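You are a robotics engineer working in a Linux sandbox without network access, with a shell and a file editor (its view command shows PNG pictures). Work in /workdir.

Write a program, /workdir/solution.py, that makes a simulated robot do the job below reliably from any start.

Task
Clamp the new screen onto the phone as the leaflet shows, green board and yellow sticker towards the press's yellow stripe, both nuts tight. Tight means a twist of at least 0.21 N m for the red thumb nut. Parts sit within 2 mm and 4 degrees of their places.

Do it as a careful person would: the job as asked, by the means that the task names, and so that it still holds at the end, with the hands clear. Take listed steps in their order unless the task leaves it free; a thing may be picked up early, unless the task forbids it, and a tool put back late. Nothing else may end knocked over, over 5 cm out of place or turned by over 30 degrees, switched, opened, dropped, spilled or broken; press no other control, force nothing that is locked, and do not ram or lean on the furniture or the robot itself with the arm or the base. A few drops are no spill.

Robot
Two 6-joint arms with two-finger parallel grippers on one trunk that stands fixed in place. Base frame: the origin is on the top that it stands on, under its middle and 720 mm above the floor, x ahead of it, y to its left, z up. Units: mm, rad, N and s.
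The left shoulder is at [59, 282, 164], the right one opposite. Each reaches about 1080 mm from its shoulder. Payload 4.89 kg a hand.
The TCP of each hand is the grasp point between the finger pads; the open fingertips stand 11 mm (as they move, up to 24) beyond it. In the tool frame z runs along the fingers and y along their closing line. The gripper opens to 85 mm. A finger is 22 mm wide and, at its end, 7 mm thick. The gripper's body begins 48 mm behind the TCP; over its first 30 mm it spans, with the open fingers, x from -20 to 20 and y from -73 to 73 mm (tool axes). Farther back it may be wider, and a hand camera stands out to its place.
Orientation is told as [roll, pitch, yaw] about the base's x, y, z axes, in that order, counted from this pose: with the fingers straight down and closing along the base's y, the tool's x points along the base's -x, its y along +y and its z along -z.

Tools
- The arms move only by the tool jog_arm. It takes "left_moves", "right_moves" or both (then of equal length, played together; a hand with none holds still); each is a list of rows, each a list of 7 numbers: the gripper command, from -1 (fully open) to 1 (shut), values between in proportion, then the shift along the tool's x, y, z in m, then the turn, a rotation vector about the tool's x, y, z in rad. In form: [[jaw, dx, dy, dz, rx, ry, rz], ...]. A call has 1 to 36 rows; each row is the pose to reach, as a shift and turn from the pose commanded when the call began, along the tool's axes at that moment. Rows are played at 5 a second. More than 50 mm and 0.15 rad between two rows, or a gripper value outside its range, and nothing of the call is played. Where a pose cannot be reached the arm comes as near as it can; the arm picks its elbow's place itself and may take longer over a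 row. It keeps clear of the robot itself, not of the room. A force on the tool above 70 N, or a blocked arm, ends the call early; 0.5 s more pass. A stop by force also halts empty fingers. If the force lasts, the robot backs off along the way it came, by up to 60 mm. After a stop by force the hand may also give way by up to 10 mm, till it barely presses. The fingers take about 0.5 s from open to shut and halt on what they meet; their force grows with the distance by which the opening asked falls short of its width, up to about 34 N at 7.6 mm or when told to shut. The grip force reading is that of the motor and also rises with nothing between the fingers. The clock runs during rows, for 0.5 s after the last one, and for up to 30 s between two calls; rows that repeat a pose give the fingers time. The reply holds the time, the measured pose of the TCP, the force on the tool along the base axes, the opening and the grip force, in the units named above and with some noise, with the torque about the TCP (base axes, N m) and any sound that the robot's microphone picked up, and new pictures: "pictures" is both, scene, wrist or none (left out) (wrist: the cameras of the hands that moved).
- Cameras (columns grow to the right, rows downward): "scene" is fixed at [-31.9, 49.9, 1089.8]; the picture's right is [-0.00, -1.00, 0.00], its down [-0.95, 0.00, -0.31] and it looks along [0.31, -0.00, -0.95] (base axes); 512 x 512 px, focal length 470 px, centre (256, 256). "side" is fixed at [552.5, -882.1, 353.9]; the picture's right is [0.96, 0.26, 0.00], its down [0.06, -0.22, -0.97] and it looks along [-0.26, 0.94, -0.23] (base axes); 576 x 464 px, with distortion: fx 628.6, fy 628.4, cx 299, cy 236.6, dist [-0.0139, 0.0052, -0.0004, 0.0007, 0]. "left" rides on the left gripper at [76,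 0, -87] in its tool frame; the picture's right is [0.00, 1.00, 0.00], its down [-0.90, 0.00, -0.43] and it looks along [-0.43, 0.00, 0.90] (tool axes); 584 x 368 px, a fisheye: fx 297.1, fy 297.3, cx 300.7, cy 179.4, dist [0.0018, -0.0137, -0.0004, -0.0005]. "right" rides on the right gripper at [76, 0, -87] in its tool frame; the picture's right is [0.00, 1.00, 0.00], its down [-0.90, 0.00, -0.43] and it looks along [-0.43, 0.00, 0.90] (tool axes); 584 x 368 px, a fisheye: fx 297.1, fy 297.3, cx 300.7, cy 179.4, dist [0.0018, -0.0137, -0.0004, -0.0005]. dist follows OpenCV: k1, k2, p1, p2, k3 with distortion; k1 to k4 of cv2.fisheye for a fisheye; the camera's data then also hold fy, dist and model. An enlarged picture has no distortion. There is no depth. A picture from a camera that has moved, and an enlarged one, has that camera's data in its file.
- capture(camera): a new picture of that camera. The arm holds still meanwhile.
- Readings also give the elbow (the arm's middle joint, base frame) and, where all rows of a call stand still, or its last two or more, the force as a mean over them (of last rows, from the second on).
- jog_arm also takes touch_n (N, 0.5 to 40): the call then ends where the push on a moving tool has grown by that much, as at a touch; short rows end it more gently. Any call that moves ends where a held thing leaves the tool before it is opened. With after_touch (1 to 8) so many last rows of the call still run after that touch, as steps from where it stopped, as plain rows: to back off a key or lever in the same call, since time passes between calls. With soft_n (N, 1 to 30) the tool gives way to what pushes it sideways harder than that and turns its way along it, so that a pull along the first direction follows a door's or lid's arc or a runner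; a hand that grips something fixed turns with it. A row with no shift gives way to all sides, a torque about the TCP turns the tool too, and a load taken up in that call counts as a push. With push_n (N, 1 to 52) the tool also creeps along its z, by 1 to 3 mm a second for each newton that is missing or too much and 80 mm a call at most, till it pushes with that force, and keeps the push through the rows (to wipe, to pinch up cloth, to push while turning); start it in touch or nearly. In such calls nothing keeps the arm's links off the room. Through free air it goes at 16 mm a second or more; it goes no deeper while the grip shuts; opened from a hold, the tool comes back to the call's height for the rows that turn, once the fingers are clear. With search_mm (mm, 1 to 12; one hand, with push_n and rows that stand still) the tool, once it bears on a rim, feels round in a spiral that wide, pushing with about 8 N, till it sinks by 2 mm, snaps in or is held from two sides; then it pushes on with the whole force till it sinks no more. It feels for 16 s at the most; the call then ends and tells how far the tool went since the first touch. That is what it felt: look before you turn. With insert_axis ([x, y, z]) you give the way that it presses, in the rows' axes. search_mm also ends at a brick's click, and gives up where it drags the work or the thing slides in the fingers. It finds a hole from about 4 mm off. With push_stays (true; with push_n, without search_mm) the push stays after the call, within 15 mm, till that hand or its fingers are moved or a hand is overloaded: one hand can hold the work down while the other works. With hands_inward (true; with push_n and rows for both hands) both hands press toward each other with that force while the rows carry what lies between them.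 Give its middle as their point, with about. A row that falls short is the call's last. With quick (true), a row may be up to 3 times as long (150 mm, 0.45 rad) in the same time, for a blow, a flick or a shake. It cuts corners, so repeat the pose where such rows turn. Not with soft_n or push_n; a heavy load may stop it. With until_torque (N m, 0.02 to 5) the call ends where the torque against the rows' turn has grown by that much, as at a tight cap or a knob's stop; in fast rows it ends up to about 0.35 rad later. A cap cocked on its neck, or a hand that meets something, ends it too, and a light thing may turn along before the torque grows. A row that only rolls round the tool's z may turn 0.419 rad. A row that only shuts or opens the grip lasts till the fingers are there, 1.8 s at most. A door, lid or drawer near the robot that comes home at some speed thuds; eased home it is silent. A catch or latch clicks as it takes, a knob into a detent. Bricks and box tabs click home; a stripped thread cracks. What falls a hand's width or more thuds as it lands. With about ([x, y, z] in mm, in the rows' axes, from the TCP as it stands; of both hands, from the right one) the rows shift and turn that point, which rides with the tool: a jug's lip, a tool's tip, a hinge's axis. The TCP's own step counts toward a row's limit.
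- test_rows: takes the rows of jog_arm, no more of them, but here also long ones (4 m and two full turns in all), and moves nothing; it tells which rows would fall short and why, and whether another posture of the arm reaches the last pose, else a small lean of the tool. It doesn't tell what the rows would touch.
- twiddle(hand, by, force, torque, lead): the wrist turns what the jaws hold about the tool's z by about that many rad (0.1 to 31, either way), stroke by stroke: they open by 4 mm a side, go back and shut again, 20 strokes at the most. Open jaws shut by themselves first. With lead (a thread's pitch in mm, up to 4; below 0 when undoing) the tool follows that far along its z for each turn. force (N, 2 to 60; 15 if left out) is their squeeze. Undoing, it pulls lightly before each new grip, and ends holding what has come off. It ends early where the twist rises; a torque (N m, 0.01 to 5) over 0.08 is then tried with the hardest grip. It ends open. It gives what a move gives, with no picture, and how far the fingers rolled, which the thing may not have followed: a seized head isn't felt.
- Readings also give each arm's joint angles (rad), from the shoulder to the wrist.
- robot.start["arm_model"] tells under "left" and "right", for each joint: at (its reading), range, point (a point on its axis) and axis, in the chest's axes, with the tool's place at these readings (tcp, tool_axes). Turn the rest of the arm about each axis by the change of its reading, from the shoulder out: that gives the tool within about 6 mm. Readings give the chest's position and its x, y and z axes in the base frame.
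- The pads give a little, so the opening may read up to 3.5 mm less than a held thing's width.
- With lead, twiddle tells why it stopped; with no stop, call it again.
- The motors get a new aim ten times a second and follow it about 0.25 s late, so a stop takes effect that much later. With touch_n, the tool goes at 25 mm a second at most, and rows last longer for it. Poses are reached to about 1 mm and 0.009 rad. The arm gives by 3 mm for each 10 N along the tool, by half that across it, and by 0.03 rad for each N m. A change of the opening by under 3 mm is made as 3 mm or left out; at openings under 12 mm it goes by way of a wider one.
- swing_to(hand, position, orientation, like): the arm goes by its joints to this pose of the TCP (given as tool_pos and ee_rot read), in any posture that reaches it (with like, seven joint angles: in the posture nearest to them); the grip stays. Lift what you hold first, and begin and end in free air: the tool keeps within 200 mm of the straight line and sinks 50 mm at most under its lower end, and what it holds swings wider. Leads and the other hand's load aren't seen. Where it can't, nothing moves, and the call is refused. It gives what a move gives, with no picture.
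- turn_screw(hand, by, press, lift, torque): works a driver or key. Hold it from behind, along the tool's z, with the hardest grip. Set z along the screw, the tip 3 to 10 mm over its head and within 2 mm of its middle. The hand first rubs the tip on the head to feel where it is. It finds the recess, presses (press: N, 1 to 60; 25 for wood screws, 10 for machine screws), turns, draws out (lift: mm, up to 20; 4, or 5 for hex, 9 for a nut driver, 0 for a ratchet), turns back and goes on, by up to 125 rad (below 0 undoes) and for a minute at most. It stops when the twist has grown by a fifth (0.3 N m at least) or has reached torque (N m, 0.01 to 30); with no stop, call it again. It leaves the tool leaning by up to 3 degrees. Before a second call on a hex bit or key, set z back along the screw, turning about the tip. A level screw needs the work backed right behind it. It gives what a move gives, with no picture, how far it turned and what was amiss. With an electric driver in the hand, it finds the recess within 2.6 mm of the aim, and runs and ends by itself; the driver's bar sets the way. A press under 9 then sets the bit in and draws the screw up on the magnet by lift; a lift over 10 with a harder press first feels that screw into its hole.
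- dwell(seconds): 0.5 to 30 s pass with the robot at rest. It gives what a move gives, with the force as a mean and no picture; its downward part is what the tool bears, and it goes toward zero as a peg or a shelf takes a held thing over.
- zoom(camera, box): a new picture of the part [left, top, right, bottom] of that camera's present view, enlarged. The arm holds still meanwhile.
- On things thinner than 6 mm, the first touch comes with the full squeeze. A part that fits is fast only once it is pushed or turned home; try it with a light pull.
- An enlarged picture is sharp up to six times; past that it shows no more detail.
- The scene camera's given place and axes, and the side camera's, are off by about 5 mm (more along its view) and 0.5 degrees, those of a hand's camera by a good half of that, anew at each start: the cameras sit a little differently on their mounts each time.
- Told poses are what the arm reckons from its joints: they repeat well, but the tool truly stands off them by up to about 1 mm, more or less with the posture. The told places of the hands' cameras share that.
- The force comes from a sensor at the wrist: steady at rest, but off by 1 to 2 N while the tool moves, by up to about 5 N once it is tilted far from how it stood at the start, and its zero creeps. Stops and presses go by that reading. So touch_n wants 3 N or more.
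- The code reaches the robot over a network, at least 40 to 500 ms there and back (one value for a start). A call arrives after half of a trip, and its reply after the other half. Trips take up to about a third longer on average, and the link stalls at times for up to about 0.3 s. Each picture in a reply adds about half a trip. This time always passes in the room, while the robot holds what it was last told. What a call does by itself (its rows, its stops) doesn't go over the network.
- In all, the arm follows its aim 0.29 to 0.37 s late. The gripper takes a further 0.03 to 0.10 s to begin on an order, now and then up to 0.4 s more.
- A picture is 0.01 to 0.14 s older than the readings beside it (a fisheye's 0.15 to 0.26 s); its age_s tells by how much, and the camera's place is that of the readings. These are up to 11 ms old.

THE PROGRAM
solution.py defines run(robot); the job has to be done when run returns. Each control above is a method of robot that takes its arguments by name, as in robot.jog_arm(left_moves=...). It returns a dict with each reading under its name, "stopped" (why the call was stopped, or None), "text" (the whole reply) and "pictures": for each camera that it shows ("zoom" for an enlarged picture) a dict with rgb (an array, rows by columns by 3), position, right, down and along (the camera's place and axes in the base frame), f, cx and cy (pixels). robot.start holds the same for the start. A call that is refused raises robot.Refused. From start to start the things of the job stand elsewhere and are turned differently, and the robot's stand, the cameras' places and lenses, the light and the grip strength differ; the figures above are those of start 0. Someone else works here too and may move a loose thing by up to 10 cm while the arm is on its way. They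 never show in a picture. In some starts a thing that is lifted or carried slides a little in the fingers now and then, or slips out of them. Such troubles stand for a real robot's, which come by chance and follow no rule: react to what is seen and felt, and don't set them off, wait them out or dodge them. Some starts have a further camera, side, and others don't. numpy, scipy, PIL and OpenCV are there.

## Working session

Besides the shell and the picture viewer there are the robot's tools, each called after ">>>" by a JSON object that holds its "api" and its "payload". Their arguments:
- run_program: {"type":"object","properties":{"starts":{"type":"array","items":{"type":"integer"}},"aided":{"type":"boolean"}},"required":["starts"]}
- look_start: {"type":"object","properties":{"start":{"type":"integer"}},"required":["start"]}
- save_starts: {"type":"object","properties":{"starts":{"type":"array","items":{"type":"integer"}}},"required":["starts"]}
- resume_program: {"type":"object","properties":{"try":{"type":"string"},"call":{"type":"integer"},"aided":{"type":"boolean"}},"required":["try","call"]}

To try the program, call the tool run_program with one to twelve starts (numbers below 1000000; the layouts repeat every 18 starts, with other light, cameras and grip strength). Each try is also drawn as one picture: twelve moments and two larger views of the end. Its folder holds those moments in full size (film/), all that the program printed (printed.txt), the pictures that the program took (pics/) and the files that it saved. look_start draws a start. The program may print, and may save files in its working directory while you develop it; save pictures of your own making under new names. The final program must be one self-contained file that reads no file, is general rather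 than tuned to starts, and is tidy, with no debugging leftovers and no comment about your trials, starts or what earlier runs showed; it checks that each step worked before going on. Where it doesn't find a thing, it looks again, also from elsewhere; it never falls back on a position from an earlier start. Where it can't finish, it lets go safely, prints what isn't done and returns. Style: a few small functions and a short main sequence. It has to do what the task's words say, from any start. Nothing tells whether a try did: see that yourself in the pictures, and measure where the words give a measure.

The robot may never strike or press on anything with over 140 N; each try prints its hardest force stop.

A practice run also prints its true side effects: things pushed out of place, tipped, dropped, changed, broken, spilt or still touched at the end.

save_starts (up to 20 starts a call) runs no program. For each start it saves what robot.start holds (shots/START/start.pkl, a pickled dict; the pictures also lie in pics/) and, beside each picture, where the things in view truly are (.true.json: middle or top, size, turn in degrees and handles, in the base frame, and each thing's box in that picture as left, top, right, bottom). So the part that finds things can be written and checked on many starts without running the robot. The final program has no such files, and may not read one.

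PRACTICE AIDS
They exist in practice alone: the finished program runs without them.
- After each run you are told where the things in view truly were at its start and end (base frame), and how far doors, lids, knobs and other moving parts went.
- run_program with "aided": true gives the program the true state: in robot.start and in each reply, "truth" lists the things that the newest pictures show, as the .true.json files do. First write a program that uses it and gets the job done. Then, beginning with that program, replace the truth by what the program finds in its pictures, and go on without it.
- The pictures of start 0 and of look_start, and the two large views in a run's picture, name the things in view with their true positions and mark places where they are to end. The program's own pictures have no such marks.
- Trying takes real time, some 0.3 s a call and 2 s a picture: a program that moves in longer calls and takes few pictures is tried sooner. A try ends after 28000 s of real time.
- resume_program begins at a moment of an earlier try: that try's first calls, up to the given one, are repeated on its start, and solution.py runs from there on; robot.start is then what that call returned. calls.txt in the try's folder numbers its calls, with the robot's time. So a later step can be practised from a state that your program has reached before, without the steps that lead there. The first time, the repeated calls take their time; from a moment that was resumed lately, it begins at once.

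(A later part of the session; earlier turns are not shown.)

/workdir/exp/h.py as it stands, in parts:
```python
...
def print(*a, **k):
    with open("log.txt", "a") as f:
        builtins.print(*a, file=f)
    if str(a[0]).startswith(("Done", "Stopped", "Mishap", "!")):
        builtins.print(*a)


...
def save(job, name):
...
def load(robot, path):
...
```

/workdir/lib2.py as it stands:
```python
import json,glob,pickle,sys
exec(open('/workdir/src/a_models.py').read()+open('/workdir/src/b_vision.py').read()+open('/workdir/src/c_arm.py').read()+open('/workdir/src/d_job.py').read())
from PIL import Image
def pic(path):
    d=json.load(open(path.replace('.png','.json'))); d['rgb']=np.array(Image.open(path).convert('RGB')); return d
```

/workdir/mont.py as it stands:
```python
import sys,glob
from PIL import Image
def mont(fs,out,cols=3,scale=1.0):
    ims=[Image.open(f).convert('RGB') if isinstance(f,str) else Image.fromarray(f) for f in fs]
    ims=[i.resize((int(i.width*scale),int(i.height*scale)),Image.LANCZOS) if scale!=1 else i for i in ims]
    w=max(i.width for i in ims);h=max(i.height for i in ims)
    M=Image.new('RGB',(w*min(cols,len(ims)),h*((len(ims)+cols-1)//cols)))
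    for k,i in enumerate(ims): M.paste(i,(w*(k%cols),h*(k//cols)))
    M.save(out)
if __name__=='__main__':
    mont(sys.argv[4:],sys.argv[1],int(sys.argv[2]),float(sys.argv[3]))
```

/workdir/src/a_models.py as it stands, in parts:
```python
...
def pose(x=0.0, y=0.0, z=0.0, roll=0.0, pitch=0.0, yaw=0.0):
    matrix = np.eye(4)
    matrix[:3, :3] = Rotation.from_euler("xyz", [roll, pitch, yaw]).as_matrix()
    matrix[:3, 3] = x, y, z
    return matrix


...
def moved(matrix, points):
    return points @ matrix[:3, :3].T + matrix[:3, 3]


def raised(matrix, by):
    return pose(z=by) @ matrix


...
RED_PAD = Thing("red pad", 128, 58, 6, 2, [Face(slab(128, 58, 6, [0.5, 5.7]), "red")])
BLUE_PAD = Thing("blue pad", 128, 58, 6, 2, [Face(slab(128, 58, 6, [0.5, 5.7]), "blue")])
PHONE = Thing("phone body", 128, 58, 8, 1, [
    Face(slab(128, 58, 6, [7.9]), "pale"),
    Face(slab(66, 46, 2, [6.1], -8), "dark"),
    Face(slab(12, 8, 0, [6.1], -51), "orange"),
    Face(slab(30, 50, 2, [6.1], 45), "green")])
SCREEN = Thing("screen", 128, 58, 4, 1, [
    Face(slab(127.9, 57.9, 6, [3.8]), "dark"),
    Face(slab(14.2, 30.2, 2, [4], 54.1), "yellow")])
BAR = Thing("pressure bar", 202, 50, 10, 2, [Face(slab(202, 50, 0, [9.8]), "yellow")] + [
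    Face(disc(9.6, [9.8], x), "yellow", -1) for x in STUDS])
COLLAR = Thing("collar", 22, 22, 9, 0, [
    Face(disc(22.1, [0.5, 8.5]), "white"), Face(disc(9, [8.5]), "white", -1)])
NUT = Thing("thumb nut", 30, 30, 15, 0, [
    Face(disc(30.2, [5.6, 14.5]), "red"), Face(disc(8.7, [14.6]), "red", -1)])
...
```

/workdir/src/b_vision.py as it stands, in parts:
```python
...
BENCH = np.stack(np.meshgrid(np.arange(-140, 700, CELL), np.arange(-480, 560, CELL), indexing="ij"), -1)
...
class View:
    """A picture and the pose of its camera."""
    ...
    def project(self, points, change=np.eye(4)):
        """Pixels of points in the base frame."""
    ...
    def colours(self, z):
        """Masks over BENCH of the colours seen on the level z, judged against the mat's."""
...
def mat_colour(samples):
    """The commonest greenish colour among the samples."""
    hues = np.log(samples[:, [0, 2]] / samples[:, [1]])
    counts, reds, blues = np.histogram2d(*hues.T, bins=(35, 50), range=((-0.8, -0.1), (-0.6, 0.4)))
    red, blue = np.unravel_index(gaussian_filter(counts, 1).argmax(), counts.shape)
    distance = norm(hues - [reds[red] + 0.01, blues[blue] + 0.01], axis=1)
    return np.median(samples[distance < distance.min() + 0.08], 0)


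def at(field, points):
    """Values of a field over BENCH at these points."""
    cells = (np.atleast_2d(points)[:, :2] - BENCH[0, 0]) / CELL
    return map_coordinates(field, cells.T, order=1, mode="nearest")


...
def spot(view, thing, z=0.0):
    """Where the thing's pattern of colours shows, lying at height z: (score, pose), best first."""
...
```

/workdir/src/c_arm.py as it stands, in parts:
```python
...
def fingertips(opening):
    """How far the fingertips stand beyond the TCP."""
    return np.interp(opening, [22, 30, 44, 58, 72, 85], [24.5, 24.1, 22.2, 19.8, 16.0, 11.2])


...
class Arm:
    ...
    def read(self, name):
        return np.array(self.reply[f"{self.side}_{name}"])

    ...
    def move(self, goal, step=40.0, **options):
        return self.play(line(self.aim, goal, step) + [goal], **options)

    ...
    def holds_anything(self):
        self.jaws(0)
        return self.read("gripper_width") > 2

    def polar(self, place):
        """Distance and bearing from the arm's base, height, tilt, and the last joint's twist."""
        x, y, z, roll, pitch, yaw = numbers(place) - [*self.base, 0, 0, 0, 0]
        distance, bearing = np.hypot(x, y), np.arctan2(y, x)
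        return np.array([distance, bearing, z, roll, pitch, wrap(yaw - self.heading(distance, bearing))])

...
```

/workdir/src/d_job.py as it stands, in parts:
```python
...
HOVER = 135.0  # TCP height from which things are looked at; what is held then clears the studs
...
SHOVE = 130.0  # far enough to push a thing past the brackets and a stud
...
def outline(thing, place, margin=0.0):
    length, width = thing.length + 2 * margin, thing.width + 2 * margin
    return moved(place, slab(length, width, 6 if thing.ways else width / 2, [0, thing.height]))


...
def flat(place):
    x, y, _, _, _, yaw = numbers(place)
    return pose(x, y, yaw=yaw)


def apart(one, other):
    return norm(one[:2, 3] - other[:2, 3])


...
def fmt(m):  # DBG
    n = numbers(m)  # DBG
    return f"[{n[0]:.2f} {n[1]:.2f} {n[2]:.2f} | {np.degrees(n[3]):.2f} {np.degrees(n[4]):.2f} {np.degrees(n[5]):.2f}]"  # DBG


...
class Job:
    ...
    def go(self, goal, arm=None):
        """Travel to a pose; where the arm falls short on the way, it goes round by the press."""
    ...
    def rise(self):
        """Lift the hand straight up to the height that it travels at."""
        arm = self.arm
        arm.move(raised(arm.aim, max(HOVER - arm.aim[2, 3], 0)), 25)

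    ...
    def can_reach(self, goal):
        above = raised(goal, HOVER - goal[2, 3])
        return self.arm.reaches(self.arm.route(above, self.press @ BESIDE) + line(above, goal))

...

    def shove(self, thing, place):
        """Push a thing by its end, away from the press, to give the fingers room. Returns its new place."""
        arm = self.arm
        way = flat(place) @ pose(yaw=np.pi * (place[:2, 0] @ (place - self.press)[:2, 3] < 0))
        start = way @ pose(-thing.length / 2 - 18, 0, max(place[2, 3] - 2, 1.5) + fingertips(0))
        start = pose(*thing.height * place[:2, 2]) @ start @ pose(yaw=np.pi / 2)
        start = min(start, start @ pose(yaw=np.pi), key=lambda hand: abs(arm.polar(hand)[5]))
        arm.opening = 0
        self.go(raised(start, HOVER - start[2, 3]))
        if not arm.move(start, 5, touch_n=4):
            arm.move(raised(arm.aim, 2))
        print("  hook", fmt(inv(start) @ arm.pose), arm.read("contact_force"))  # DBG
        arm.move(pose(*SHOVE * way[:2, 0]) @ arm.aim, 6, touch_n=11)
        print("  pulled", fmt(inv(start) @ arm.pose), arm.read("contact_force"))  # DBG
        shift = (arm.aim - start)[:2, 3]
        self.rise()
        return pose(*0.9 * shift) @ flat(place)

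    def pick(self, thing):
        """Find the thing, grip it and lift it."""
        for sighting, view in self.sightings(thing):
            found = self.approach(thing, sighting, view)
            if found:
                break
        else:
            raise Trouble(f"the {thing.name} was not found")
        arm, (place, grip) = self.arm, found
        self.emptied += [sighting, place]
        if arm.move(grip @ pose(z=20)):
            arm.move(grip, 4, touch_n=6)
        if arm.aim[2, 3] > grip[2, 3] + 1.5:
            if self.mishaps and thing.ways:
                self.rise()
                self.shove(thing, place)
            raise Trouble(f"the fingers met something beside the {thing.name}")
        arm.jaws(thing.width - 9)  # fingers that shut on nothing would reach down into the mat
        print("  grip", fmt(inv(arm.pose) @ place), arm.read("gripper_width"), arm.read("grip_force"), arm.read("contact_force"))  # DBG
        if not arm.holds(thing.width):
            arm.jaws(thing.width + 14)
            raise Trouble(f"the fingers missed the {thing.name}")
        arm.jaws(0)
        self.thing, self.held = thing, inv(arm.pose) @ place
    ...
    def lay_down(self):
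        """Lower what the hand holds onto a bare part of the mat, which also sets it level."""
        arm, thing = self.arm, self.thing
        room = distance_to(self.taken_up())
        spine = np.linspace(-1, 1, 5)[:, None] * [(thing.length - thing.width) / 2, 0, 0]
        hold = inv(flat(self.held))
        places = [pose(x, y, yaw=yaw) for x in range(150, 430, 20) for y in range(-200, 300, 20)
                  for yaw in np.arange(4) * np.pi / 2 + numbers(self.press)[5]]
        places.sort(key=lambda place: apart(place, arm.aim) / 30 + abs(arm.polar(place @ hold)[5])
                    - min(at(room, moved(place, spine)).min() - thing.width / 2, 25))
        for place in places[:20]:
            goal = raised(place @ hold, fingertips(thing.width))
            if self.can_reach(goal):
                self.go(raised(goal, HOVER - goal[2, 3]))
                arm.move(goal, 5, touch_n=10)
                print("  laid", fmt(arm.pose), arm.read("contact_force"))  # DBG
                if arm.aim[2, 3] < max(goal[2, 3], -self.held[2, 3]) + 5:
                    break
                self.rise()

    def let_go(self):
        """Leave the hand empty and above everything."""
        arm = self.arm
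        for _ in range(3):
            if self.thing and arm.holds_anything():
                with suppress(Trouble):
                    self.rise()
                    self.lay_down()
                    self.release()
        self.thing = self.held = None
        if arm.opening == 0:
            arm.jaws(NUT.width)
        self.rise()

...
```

```bash
cd /workdir && ls runs/069_start77/pics | grep png | head -24 | tr '\n' ' '; cd runs/069_start77/pics; python3 /workdir/mont.py /tmp/m.png 3 0.8 $(ls *_left.png *_right.png | sort | sed -n '3,4p;5,7p') 000_scene.png; cd /workdir; grep "laid\|STOP\|TROUBLE\|sighting" runs/069_start77/log.txt | cut -c1-120 | sed -n 8,40p
```

```text
000_left.png 000_right.png 000_scene.png 000_side.png 009_left.png 013_left.png 014_scene.png 017_zoom.png 021_zoom.png 025_zoom.png 028_zoom.png 043_right.png 047_right.png 048_scene.png 054_zoom.png 057_zoom.png 060_zoom.png 062_zoom.png 067_right.png 070_zoom.png 075_zoom.png 080_zoom.png 081_zoom.png 084_zoom.png   sighting [210.00 -98.00 0.00 | 0.00 0.00 175.00] 0.32
  STOP 206 jog_arm stopped in row 2 (right hand): the force on the tool passed its limit at 79 N (the readings are from 
  STOP 210 jog_arm stopped in row 2 (right hand): the force on the tool passed its limit at 70 N (the readings are from 
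  STOP 216 jog_arm stopped in row 2 (right hand): the force on the tool passed its limit at 70 N (the readings are from 
  STOP 222 jog_arm stopped in row 2 (right hand): the force on the tool passed its limit at 76 N (the readings are from 
  TROUBLE the red pad did not go into its place None
  laid [271.90 109.30 41.40 | 0.23 -0.52 87.89] [-0.2 -0.5  0.9]
  laid [298.00 78.80 40.80 | -0.11 -0.29 -2.12] [-0.5  0.1 -0.8]
  laid [291.90 108.60 41.80 | 0.17 -0.52 88.01] [-1.   0.2 -0.1]
  laid [271.00 129.40 55.50 | 0.00 0.00 88.01] [-1.  -0.1  0.3]
  laid [291.60 128.70 55.30 | -0.29 0.00 87.61] [-0.9 -0.2 -0.9]
  laid [252.00 108.50 41.30 | 0.11 0.11 88.12] [-0.8  0.4  1.3]
  laid [271.80 89.50 41.60 | -0.29 0.00 87.61] [-0.3  0.7  1.4]
  laid [319.10 79.00 40.80 | 0.00 0.23 -1.89] [-0.2 -0.1  0. ]
  laid [298.40 99.20 55.40 | 0.11 -0.29 -1.89] [-0.8 -0.3  1.1]
  laid [251.90 128.70 59.60 | 0.11 -0.11 87.78] [-1.2  0.1 -0.5]
  laid [291.40 89.50 40.00 | -0.11 -0.11 87.89] [-0.6  0.7  1.4]
  laid [318.80 99.30 46.50 | 0.00 0.11 -2.18] [-1.1  0.3 -0.4]
  laid [299.50 58.70 55.20 | -0.40 -0.11 -2.23] [-0.9  0.9  0.7]
  laid [251.80 88.40 40.60 | -0.17 -0.34 88.01] [-0.8  0.3  0.4]
  laid [278.30 79.10 39.70 | -0.00 0.11 -2.29] [-0.6  0.   0.1]
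  laid [318.90 59.00 39.20 | -0.11 0.11 -1.78] [-0.5  0.3  0.3]
  laid [271.60 148.50 72.40 | -0.29 -0.11 87.72] [-1.7 -1.8  0.9]
  laid [312.10 108.80 38.60 | 0.23 -0.23 88.18] [-1.  -0.2 -1.2]
  laid [291.20 148.70 74.20 | -0.40 0.23 87.61] [-0.6 -1.3  0.5]
  laid [311.80 128.80 41.30 | 0.00 -0.29 88.18] [-0.5 -0.4  0.8]
  sighting [344.00 -416.00 0.00 | 0.00 0.00 80.00] 0.25
  TROUBLE the red pad was not found None
  sighting [344.00 -416.00 0.00 | 0.00 0.00 80.00] 0.26
  TROUBLE the red pad was not found None
  sighting [344.00 -416.00 0.00 | 0.00 0.00 80.00] 0.26
  TROUBLE the red pad was not found None
  sighting [346.00 -416.00 0.00 | 0.00 0.00 80.00] 0.26
```

View /tmp/m.png

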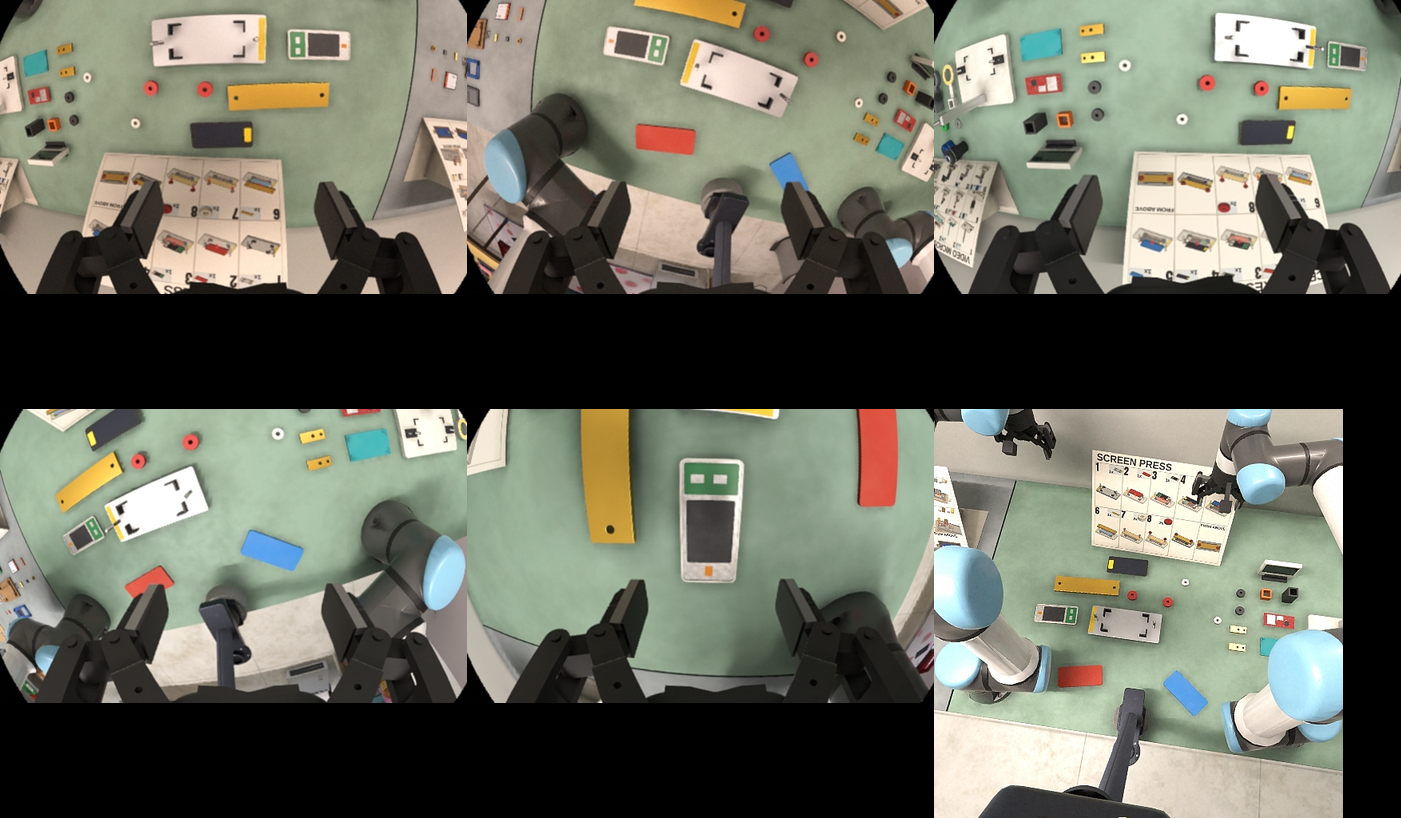

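```bash
cd /workdir && cat > t77.py <<'E'
exec(open('lib2.py').read())
def ref(view):
    pixels = view.project(np.dstack([BENCH, np.zeros(BENCH.shape[:2])])).astype(np.float32)
    rgb = cv2.remap(view.rgb, pixels, None, cv2.INTER_LINEAR) + 4
    seen = rgb.max(2) > 5
    return rgb[seen], mat_colour(rgb[seen])
for n in ['009_left','013_left','043_right','047_right','067_right','014_scene']:
    v=View(pic(f'runs/069_start77/pics/{n}.png')); s,m=ref(v)
    med=np.median(s,0)
    print(n, m.round(), np.log(m[[0,2]]/m[1]).round(2), 'median', med.round(), np.log(med[[0,2]]/med[1]).round(2), 'matfrac', v.colours(0)['mat'].sum()/len(s), [(round(float(a),2),p[:2,3]) for a,p in spot(v,RED_PAD,0)])
E
python3 t77.py | cut -c1-250
```

```text
009_left [ 71. 162. 157.] [-0.82 -0.03] median [153. 159. 133.] [-0.03 -0.18] matfrac 0.0068746433 []
013_left [ 86. 148. 210.] [-0.55  0.35] median [144. 148. 123.] [-0.03 -0.18] matfrac 0.0060279625 [(0.33, array([274., 272.])), (0.21, array([-112., -234.])), (0.21, array([-112.,  204.])), (0.2, array([  18., -424.]))]
043_right [162. 183. 158.] [-0.12 -0.14] median [164. 183. 159.] [-0.11 -0.14] matfrac 0.65012187 [(0.25, array([ 348., -386.]))]
047_right [165. 187. 162.] [-0.12 -0.14] median [161. 178. 156.] [-0.1  -0.13] matfrac 0.59206367 [(0.56, array([106., 160.])), (0.22, array([124.,  72.]))]
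067_right [151. 172. 148.] [-0.13 -0.15] median [143. 154. 134.] [-0.08 -0.14] matfrac 0.60012996 [(0.73, array([100., 176.]))]
014_scene [166. 184. 157.] [-0.1  -0.16] median [169. 182. 158.] [-0.08 -0.14] matfrac 0.49462345 [(0.88, array([102., 166.])), (0.21, array([ 342., -382.])), (0.21, array([ 84., 254.]))]
```

```bash
cd /workdir && cat > tcol.py <<'E'
exec(open('lib2.py').read())
import os
def samples(view):
    pixels = view.project(np.dstack([BENCH, np.zeros(BENCH.shape[:2])])[::2,::2]).astype(np.float32)
    rgb = cv2.remap(view.rgb, pixels, None, cv2.INTER_LINEAR) + 4
    return rgb[rgb.max(2) > 5]
out={}
for d in sorted(glob.glob('runs/06[2-9]_start*')+glob.glob('runs/05[0-9]_start*')):
    for f in sorted(glob.glob(d+'/pics/*.png')):
        cam=f[:-4].split('_')[-1]
        if cam in('zoom','side') or ('/000_' in f and cam!='scene'): continue
        s=samples(View(pic(f)))
        out[f]=s[np.random.permutation(len(s))[:4000]].astype(np.uint16)
pickle.dump(out,open('/tmp/samples.pkl','wb')); print(len(out))
E
time python3 tcol.py; cat > tcol2.py <<'E'
exec(open('lib2.py').read())
S=pickle.load(open('/tmp/samples.pkl','rb'))
def mode(s):
    s=s.astype(float); s=s[s.mean(1)>60]
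    hues=np.log(s[:,[0,2]]/s[:,[1]])
    c,r,b=np.histogram2d(*hues.T,bins=(60,60),range=((-0.8,0.4),(-0.7,0.5)))
    i,j=np.unravel_index(gaussian_filter(c,1).argmax(),c.shape)
    return r[i]+0.01,b[j]+0.01
G={}
for f,s in S.items():
    G.setdefault((f.split('/')[1].split('_')[1],f[:-4].split('_')[-1]),[]).append((f,mode(s)))
R={k:np.median([m for _,m in v],0) for k,v in G.items()}
A=np.array(list(R.values())); print(len(A)); 
print('red',np.percentile(A[:,0],[0,2,10,50,90,98,100]).round(2)); print('blue',np.percentile(A[:,1],[0,2,10,50,90,98,100]).round(2)); print('green',np.percentile(-A.mean(1),[0,2,10,50,90,98,100]).round(2))
bad=[(f,np.round(m,2),R[k].round(2)) for k,v in G.items() for f,m in v if norm(np.subtract(m,R[k]))>0.06]
print(len(bad),len(S)); [print(*b) for b in bad[:25]]
pickle.dump(R,open('/tmp/refs.pkl','wb'))
E
python3 tcol2.py
```

```text
1429
174
red [-0.28 -0.25 -0.23 -0.17 -0.13 -0.11 -0.05]
blue [-0.21 -0.19 -0.15 -0.11 -0.07 -0.05 -0.01]
green [0.1  0.12 0.13 0.14 0.16 0.17 0.17]
0 1429
real	0m41.793s
user	0m35.015s
sys	0m4.596s
```

```bash
cd /workdir && cp -r src src_old69 && python3 - <<'E'
p='src/b_vision.py'; s=open(p).read()
a='''    counts, reds, blues = np.histogram2d(*hues.T, bins=(35, 50), range=((-0.8, -0.1), (-0.6, 0.4)))
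'''
assert a in s
s=s.replace(a,'''    counts, reds, blues = np.histogram2d(*hues[hues.sum(1) < -0.08].T, bins=45, range=[(-0.6, 0.3)] * 2)
''')
open(p,'w').write(s)
p='src/d_job.py'; s=open(p).read()
def rep(a,b):
    global s
    assert s.count(a)==1,(s.count(a),a)
    s=s.replace(a,b)
old=s[s.index("    def shove(self"):s.index("    def pick(self")]
rep(old,'''    def shove(self, thing, place):
        """Push a thing by its end, away from the press, to give the fingers room. Returns its new place."""
        arm = self.arm
        way = flat(place) @ pose(yaw=np.pi * (place[:2, 0] @ (place - self.press)[:2, 3] < 0))
        arm.opening = 0
        for gap in (18, 10):
            start = way @ pose(-thing.length / 2 - gap, 0, max(place[2, 3] - 2, 1.5) + fingertips(0))
            start = pose(*thing.height * place[:2, 2]) @ start @ pose(yaw=np.pi / 2)
            start = min(start, start @ pose(yaw=np.pi), key=lambda hand: abs(arm.polar(hand)[5]))
            self.rise()
            self.go(raised(start, HOVER - start[2, 3]))
            if not arm.move(start, 4, touch_n=4):
                arm.move(raised(arm.aim, 2))
            print("  hook", fmt(inv(start) @ arm.pose), arm.read("contact_force"))  # DBG
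            if arm.aim[2, 3] - fingertips(0) < outline(thing, place)[:, 2].max() - 1:  # low enough to catch it
                break
        arm.move(pose(*SHOVE * way[:2, 0]) @ arm.aim, 6, touch_n=11)
        print("  pulled", fmt(inv(start) @ arm.pose), arm.read("contact_force"))  # DBG
        shift = (arm.aim - start)[:2, 3]
        self.rise()
        return pose(*0.9 * shift) @ flat(place)

''')
rep('''            if self.mishaps and thing.ways:
                self.rise()
                self.shove(thing, place)''','''            if self.mishaps and thing.ways:
                self.shove(thing, place)''')
old=s[s.index("        places.sort(key=lambda place: apart"):s.index("    def let_go(self")]
rep(old,'''        places.sort(key=lambda place: apart(place, arm.aim) / 30 + abs(arm.polar(place @ hold)[5])
                    - min(at(room, moved(place, spine)).min() - thing.width / 2, 35))
        for place in places[:20]:
            goal = raised(place @ hold, fingertips(thing.width) + 2.5)
            if self.can_reach(goal):
                self.go(raised(goal, HOVER - goal[2, 3]))
                if arm.move(raised(goal, 10), 5, touch_n=10):
                    arm.move(goal, 1.5, touch_n=10)
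                print("  laid", fmt(arm.pose), arm.read("contact_force"))  # DBG
                if arm.aim[2, 3] < max(goal[2, 3], -self.held[2, 3]) + 5:
                    break
                self.rise()
                if not arm.holds_anything():
                    break

''')
open(p,'w').write(s)
E
cat > tcol3.py <<'E'
exec(open('lib2.py').read())
S=pickle.load(open('/tmp/samples.pkl','rb')); R=pickle.load(open('/tmp/refs.pkl','rb'))
e=[]
for f,s in S.items():
    m=mat_colour(s.astype(np.float32)); e.append((norm(np.log(m[[0,2]]/m[1])-R[f.split('/')[1].split('_')[1],f[:-4].split('_')[-1]]).round(3),f))
e.sort(reverse=True); print(e[:5])
E
python3 tcol3.py; python3 t77.py | cut -c1-250
```

```text
[(np.float64(0.034), 'runs/067_start67/pics/110_right.png'), (np.float64(0.032), 'runs/069_start82/pics/262_right.png'), (np.float64(0.032), 'runs/067_start64/pics/138_left.png'), (np.float64(0.03), 'runs/066_start53/pics/360_left.png'), (np.float64(0.029), 'runs/051_start32/pics/000_scene.png')]
009_left [152. 159. 133.] [-0.05 -0.18] median [153. 159. 133.] [-0.03 -0.18] matfrac 0.64169043 [(0.25, array([ 350., -398.]))]
013_left [148. 155. 129.] [-0.05 -0.18] median [144. 148. 123.] [-0.03 -0.18] matfrac 0.59519523 [(0.88, array([100., 166.])), (0.24, array([ 342., -406.])), (0.21, array([120.,  78.])), (0.2, array([ 82., 254.]))]
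043_right [162. 183. 158.] [-0.12 -0.14] median [164. 183. 159.] [-0.11 -0.14] matfrac 0.65012187 [(0.25, array([ 348., -386.]))]
047_right [165. 187. 162.] [-0.12 -0.14] median [161. 178. 156.] [-0.1  -0.13] matfrac 0.5916958 [(0.56, array([106., 160.])), (0.22, array([124.,  72.]))]
067_right [151. 172. 148.] [-0.13 -0.15] median [143. 154. 134.] [-0.08 -0.14] matfrac 0.60012996 [(0.73, array([100., 176.]))]
014_scene [166. 184. 157.] [-0.1  -0.16] median [169. 182. 158.] [-0.08 -0.14] matfrac 0.49462345 [(0.88, array([102., 166.])), (0.21, array([ 342., -382.])), (0.21, array([ 84., 254.]))]
```

>>> {"api": "save_starts", "payload": {"starts": [1000,1001,1002,1003,1004,1005,1006,1007,1008,1009,1010,1011,1012,1013,1014,1015,1016,1017,1018,1019]}}

```text
shots/1000: start.pkl, pics/000_scene.true.json, pics/000_right.true.json, pics/000_left.true.json, pics/000_side.true.json
shots/1001: start.pkl, pics/000_scene.true.json, pics/000_right.true.json, pics/000_left.true.json, pics/000_side.true.json
shots/1002: start.pkl, pics/000_scene.true.json, pics/000_right.true.json, pics/000_left.true.json, pics/000_side.true.json
shots/1003: start.pkl, pics/000_scene.true.json, pics/000_right.true.json, pics/000_left.true.json, pics/000_side.true.json
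shots/1004: start.pkl, pics/000_scene.true.json, pics/000_right.true.json, pics/000_left.true.json, pics/000_side.true.json
shots/1005: start.pkl, pics/000_scene.true.json, pics/000_right.true.json, pics/000_left.true.json, pics/000_side.true.json
shots/1006: start.pkl, pics/000_scene.true.json, pics/000_right.true.json, pics/000_left.true.json, pics/000_side.true.json
shots/1007: start.pkl, pics/000_scene.true.json, pics/000_right.true.json, pics/000_left.true.json, pics/000_side.true.json
shots/1008: start.pkl, pics/000_scene.true.json, pics/000_right.true.json, pics/000_left.true.json, pics/000_side.true.json
shots/1009: start.pkl, pics/000_scene.true.json, pics/000_right.true.json, pics/000_left.true.json, pics/000_side.true.json
shots/1010: start.pkl, pics/000_scene.true.json, pics/000_right.true.json, pics/000_left.true.json, pics/000_side.true.json
shots/1011: start.pkl, pics/000_scene.true.json, pics/000_right.true.json, pics/000_left.true.json, pics/000_side.true.json
shots/1012: start.pkl, pics/000_scene.true.json, pics/000_right.true.json, pics/000_left.true.json, pics/000_side.true.json
shots/1013: start.pkl, pics/000_scene.true.json, pics/000_right.true.json, pics/000_left.true.json, pics/000_side.true.json
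shots/1014: start.pkl, pics/000_scene.true.json, pics/000_right.true.json, pics/000_left.true.json, pics/000_side.true.json
shots/1015: start.pkl, pics/000_scene.true.json, pics/000_right.true.json, pics/000_left.true.json, pics/000_side.true.json
shots/1016: start.pkl, pics/000_scene.true.json, pics/000_right.true.json, pics/000_left.true.json, pics/000_side.true.json
shots/1017: start.pkl, pics/000_scene.true.json, pics/000_right.true.json, pics/000_left.true.json, pics/000_side.true.json
shots/1018: start.pkl, pics/000_scene.true.json, pics/000_right.true.json, pics/000_left.true.json, pics/000_side.true.json
shots/1019: start.pkl, pics/000_scene.true.json, pics/000_right.true.json, pics/000_left.true.json, pics/000_side.true.json
```

>>> {"api": "save_starts", "payload": {"starts": [1020,1021,1022,1023,1024,1025,1026,1027,1028,1029,1030,1031,1032,1033,1034,1035,1036,1037,1038,1039]}}

```text
shots/1020: start.pkl, pics/000_scene.true.json, pics/000_right.true.json, pics/000_left.true.json, pics/000_side.true.json
shots/1021: start.pkl, pics/000_scene.true.json, pics/000_right.true.json, pics/000_left.true.json, pics/000_side.true.json
shots/1022: start.pkl, pics/000_scene.true.json, pics/000_right.true.json, pics/000_left.true.json, pics/000_side.true.json
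shots/1023: start.pkl, pics/000_scene.true.json, pics/000_right.true.json, pics/000_left.true.json, pics/000_side.true.json
shots/1024: start.pkl, pics/000_scene.true.json, pics/000_right.true.json, pics/000_left.true.json, pics/000_side.true.json
shots/1025: start.pkl, pics/000_scene.true.json, pics/000_right.true.json, pics/000_left.true.json, pics/000_side.true.json
shots/1026: start.pkl, pics/000_scene.true.json, pics/000_right.true.json, pics/000_left.true.json, pics/000_side.true.json
shots/1027: start.pkl, pics/000_scene.true.json, pics/000_right.true.json, pics/000_left.true.json, pics/000_side.true.json
shots/1028: start.pkl, pics/000_scene.true.json, pics/000_right.true.json, pics/000_left.true.json, pics/000_side.true.json
shots/1029: start.pkl, pics/000_scene.true.json, pics/000_right.true.json, pics/000_left.true.json, pics/000_side.true.json
shots/1030: start.pkl, pics/000_scene.true.json, pics/000_right.true.json, pics/000_left.true.json, pics/000_side.true.json
shots/1031: start.pkl, pics/000_scene.true.json, pics/000_right.true.json, pics/000_left.true.json, pics/000_side.true.json
shots/1032: start.pkl, pics/000_scene.true.json, pics/000_right.true.json, pics/000_left.true.json, pics/000_side.true.json
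shots/1033: start.pkl, pics/000_scene.true.json, pics/000_right.true.json, pics/000_left.true.json, pics/000_side.true.json
shots/1034: start.pkl, pics/000_scene.true.json, pics/000_right.true.json, pics/000_left.true.json, pics/000_side.true.json
shots/1035: start.pkl, pics/000_scene.true.json, pics/000_right.true.json, pics/000_left.true.json, pics/000_side.true.json
shots/1036: start.pkl, pics/000_scene.true.json, pics/000_right.true.json, pics/000_left.true.json, pics/000_side.true.json
shots/1037: start.pkl, pics/000_scene.true.json, pics/000_right.true.json, pics/000_left.true.json, pics/000_side.true.json
shots/1038: start.pkl, pics/000_scene.true.json, pics/000_right.true.json, pics/000_left.true.json, pics/000_side.true.json
shots/1039: start.pkl, pics/000_scene.true.json, pics/000_right.true.json, pics/000_left.true.json, pics/000_side.true.json
```

```bash
cd /workdir; ls shots/1000 shots/1000/pics; python3 -c "
import json;t=json.load(open('shots/1000/pics/000_scene.true.json'));print(type(t), str(t)[:600])"
```

```text
shots/1000:
pics
start.pkl

shots/1000/pics:
000_left.json
000_left.png
000_left.true.json
000_right.json
000_right.png
000_right.true.json
000_scene.json
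000_scene.png
000_scene.true.json
000_side.json
000_side.png
000_side.true.json
<class 'dict'> {'time_s': 0.0, 'things': [{'name': 'red press pad', 'centre': [215.0, 226.0, 3.0], 'size': [128.0, 58.0, 6.0], 'yaw': 103.0, 'tilt': 0, 'foot_top_z': [0.0, 6.0], 'box': [134, 318, 210, 380]}, {'name': 'white phone body', 'centre': [387.0, 266.0, 4.0], 'size': [128.0, 58.0, 8.0], 'yaw': 115.0, 'tilt': 0, 'foot_top_z': [0.0, 8.0], 'box': [92, 234, 163, 299]}, {'name': 'new phone screen', 'centre': [402.0, 114.0, 10.0], 'size': [128.0, 58.0, 4.0], 'yaw': -86.0, 'tilt': 0, 'foot_top_z': [8.0, 12.0], 'box': [168, 212, 241, 260]}, {'name': 'blue press pad', 'centre': [277.0, -215.0, 3.0], 'size': [
```

```bash
cd /workdir && cat > tshots.py <<'E'
exec(open('lib2.py').read())
import os
cv2.setNumThreads(1)
N={'red press pad':RED_PAD,'white phone body':PHONE,'new phone screen':SCREEN,'blue press pad':BLUE_PAD,'gold pressure bar':BAR,'white collar':COLLAR,'red thumb nut':NUT}
part=int(sys.argv[1]); res=[]
for d in sorted(glob.glob('shots/*'))[part::2]:
    n=int(os.path.basename(d))
    for cam in('scene','left','right'):
        v=View(pic(f'{d}/pics/000_{cam}.png')); T=json.load(open(f'{d}/pics/000_{cam}.true.json'))['things']
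        for name,thing in N.items():
            ts=[t for t in T if t['name']==name]
            if not ts: continue
            found=spot(v,thing)
            for t in ts:
                sc=max([s for s,p in found if norm(p[:2,3]-t['centre'][:2])<28],default=0)
                res.append((n,cam,name,round(t['centre'][0]/15),float(sc)))
pickle.dump(res,open(f'/tmp/res{part}.pkl','wb'))
E
(python3 tshots.py 0 & python3 tshots.py 1; wait); cat > tshots2.py <<'E'
import pickle,numpy as np
R=pickle.load(open('/tmp/res0.pkl','rb'))+pickle.load(open('/tmp/res1.pkl','rb'))
G={}
for n,cam,name,k,s in R: G.setdefault((n%18,cam,name,k),[]).append((s,n))
out=[]
for k,v in G.items():
    m=np.median([s for s,_ in v])
    if m>0.5: out+=[(round(s/m,2),round(s,2),n,k[1],k[2]) for s,n in v]
out.sort(); print(len(out)); [print(*o) for o in out[:22]]
E
python3 tshots2.py
```

```text
Still running in the background as job /tmp/bash_jobs.1000/e8b010a803c6 (pid 12924).
```

```bash
ps aux | grep tshots | head -4 | cut -c1-150; ls -la /tmp/res*.pkl; cat /tmp/bash_jobs.1000/e8b010a803c6/stdout /tmp/bash_jobs.1000/e8b010a803c6/stderr | head -30
```

```text
agent    13273  0.0  0.0   4320  2700 ?        S    16:28   0:00 grep tshotsls: cannot access '/tmp/res*.pkl': No such file or directory
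```

```bash
cat /tmp/bash_jobs.1000/e8b010a803c6/stdout /tmp/bash_jobs.1000/e8b010a803c6/stderr | head -30
```

```text
1288
0.0 0.0 0 right red thumb nut
0.0 0.0 4 right white collar
0.0 0.0 6 left new phone screen
0.0 0.0 6 right red thumb nut
0.0 0.0 6 scene red press pad
0.0 0.0 8 left new phone screen
0.0 0.0 14 scene blue press pad
0.0 0.0 14 scene red press pad
0.0 0.0 15 left red thumb nut
0.0 0.0 16 left white collar
0.0 0.0 16 left white collar
0.0 0.0 17 left red thumb nut
0.0 0.0 18 left red thumb nut
0.0 0.0 18 left white collar
0.0 0.0 22 left red thumb nut
0.0 0.0 26 left new phone screen
0.0 0.0 30 right red thumb nut
0.0 0.0 32 scene blue press pad
0.0 0.0 40 left red thumb nut
0.0 0.0 42 left new phone screen
0.0 0.0 42 right red thumb nut
0.0 0.0 42 scene red press pad
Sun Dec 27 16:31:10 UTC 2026
```

```bash
cd /workdir && cat >> tshots2.py <<'E'
import json
from PIL import Image,ImageDraw
sel=[o for o in out if o[0]<0.75]
print(len(sel))
W=Image.new('RGB',(12*110,((len(sel)+11)//12)*110))
for i,(r,s,n,cam,name) in enumerate(sel):
    T=[t for t in json.load(open(f'shots/{n}/pics/000_{cam}.true.json'))['things'] if t['name']==name]
    ks=[k for nn,c,nm,k,sc in R if (nn,c,nm)==(n,cam,name) and round(sc,2)==s]
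    t=[t for t in T if round(t['centre'][0]/15)==ks[0]][0]
    b=t['box']; cx,cy=(b[0]+b[2])/2,(b[1]+b[3])/2; h=max(b[2]-b[0],b[3]-b[1])/2+12
    im=Image.open(f'shots/{n}/pics/000_{cam}.png').convert('RGB').crop((int(cx-h),int(cy-h),int(cx+h),int(cy+h))).resize((108,108))
    ImageDraw.Draw(im).text((1,1),f'{n}{cam[0]} {name.split()[-1]} {s}',fill=(255,0,255)); W.paste(im,(i%12*110,i//12*110))
W.save('/tmp/m.png')
E
python3 tshots2.py | tail -1
```

```text
101Traceback (most recent call last):
  File "/workdir/tshots2.py", line 19, in <module>
    b=t['box']; cx,cy=(b[0]+b[2])/2,(b[1]+b[3])/2; h=max(b[2]-b[0],b[3]-b[1])/2+12
      ~^^^^^^^
KeyError: 'box'
```

View /tmp/m.png

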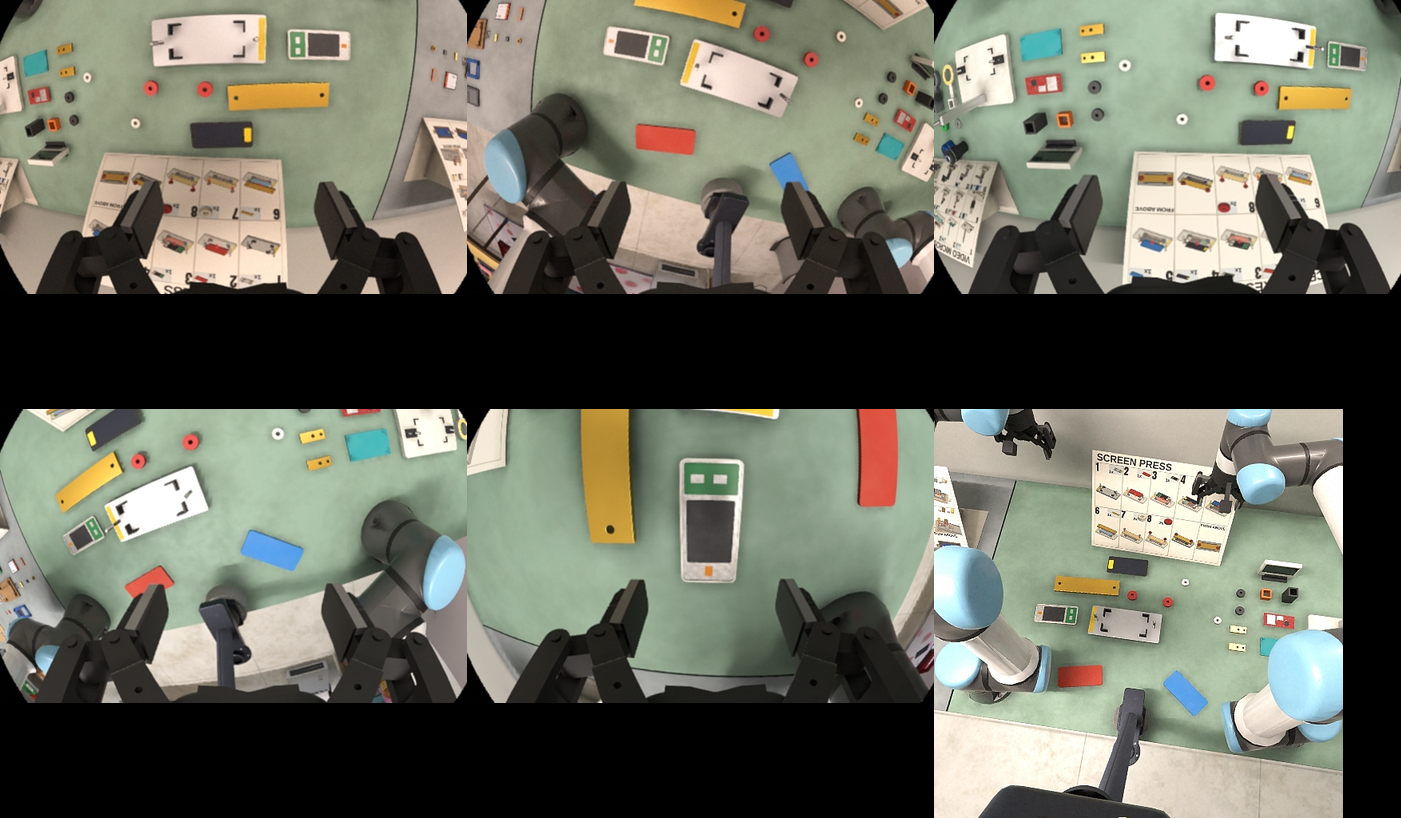

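```bash
cd /workdir && cat ex.sh final.sh && wc -l src/*.py && bash ex.sh && wc -l solution.py
```

```text
cd /workdir; cat src/a_models.py src/b_vision.py src/c_arm.py src/d_job.py exp/h.py $(for e in "$@"; do echo exp/$e.py; done) > solution.py; python3 -c "import solution"
cd /workdir; cat src/a_models.py src/b_vision.py src/c_arm.py src/d_job.py | grep -v "# DBG" | python3 -c "
import sys,re
open('/workdir/solution.py','w').write(re.sub(r'\n{4,}','\n\n\n',sys.stdin.read()))"; python3 -c "import solution"
  107 src/a_models.py
  198 src/b_vision.py
  144 src/c_arm.py
  696 src/d_job.py
 1145 total
1262 solution.py
```

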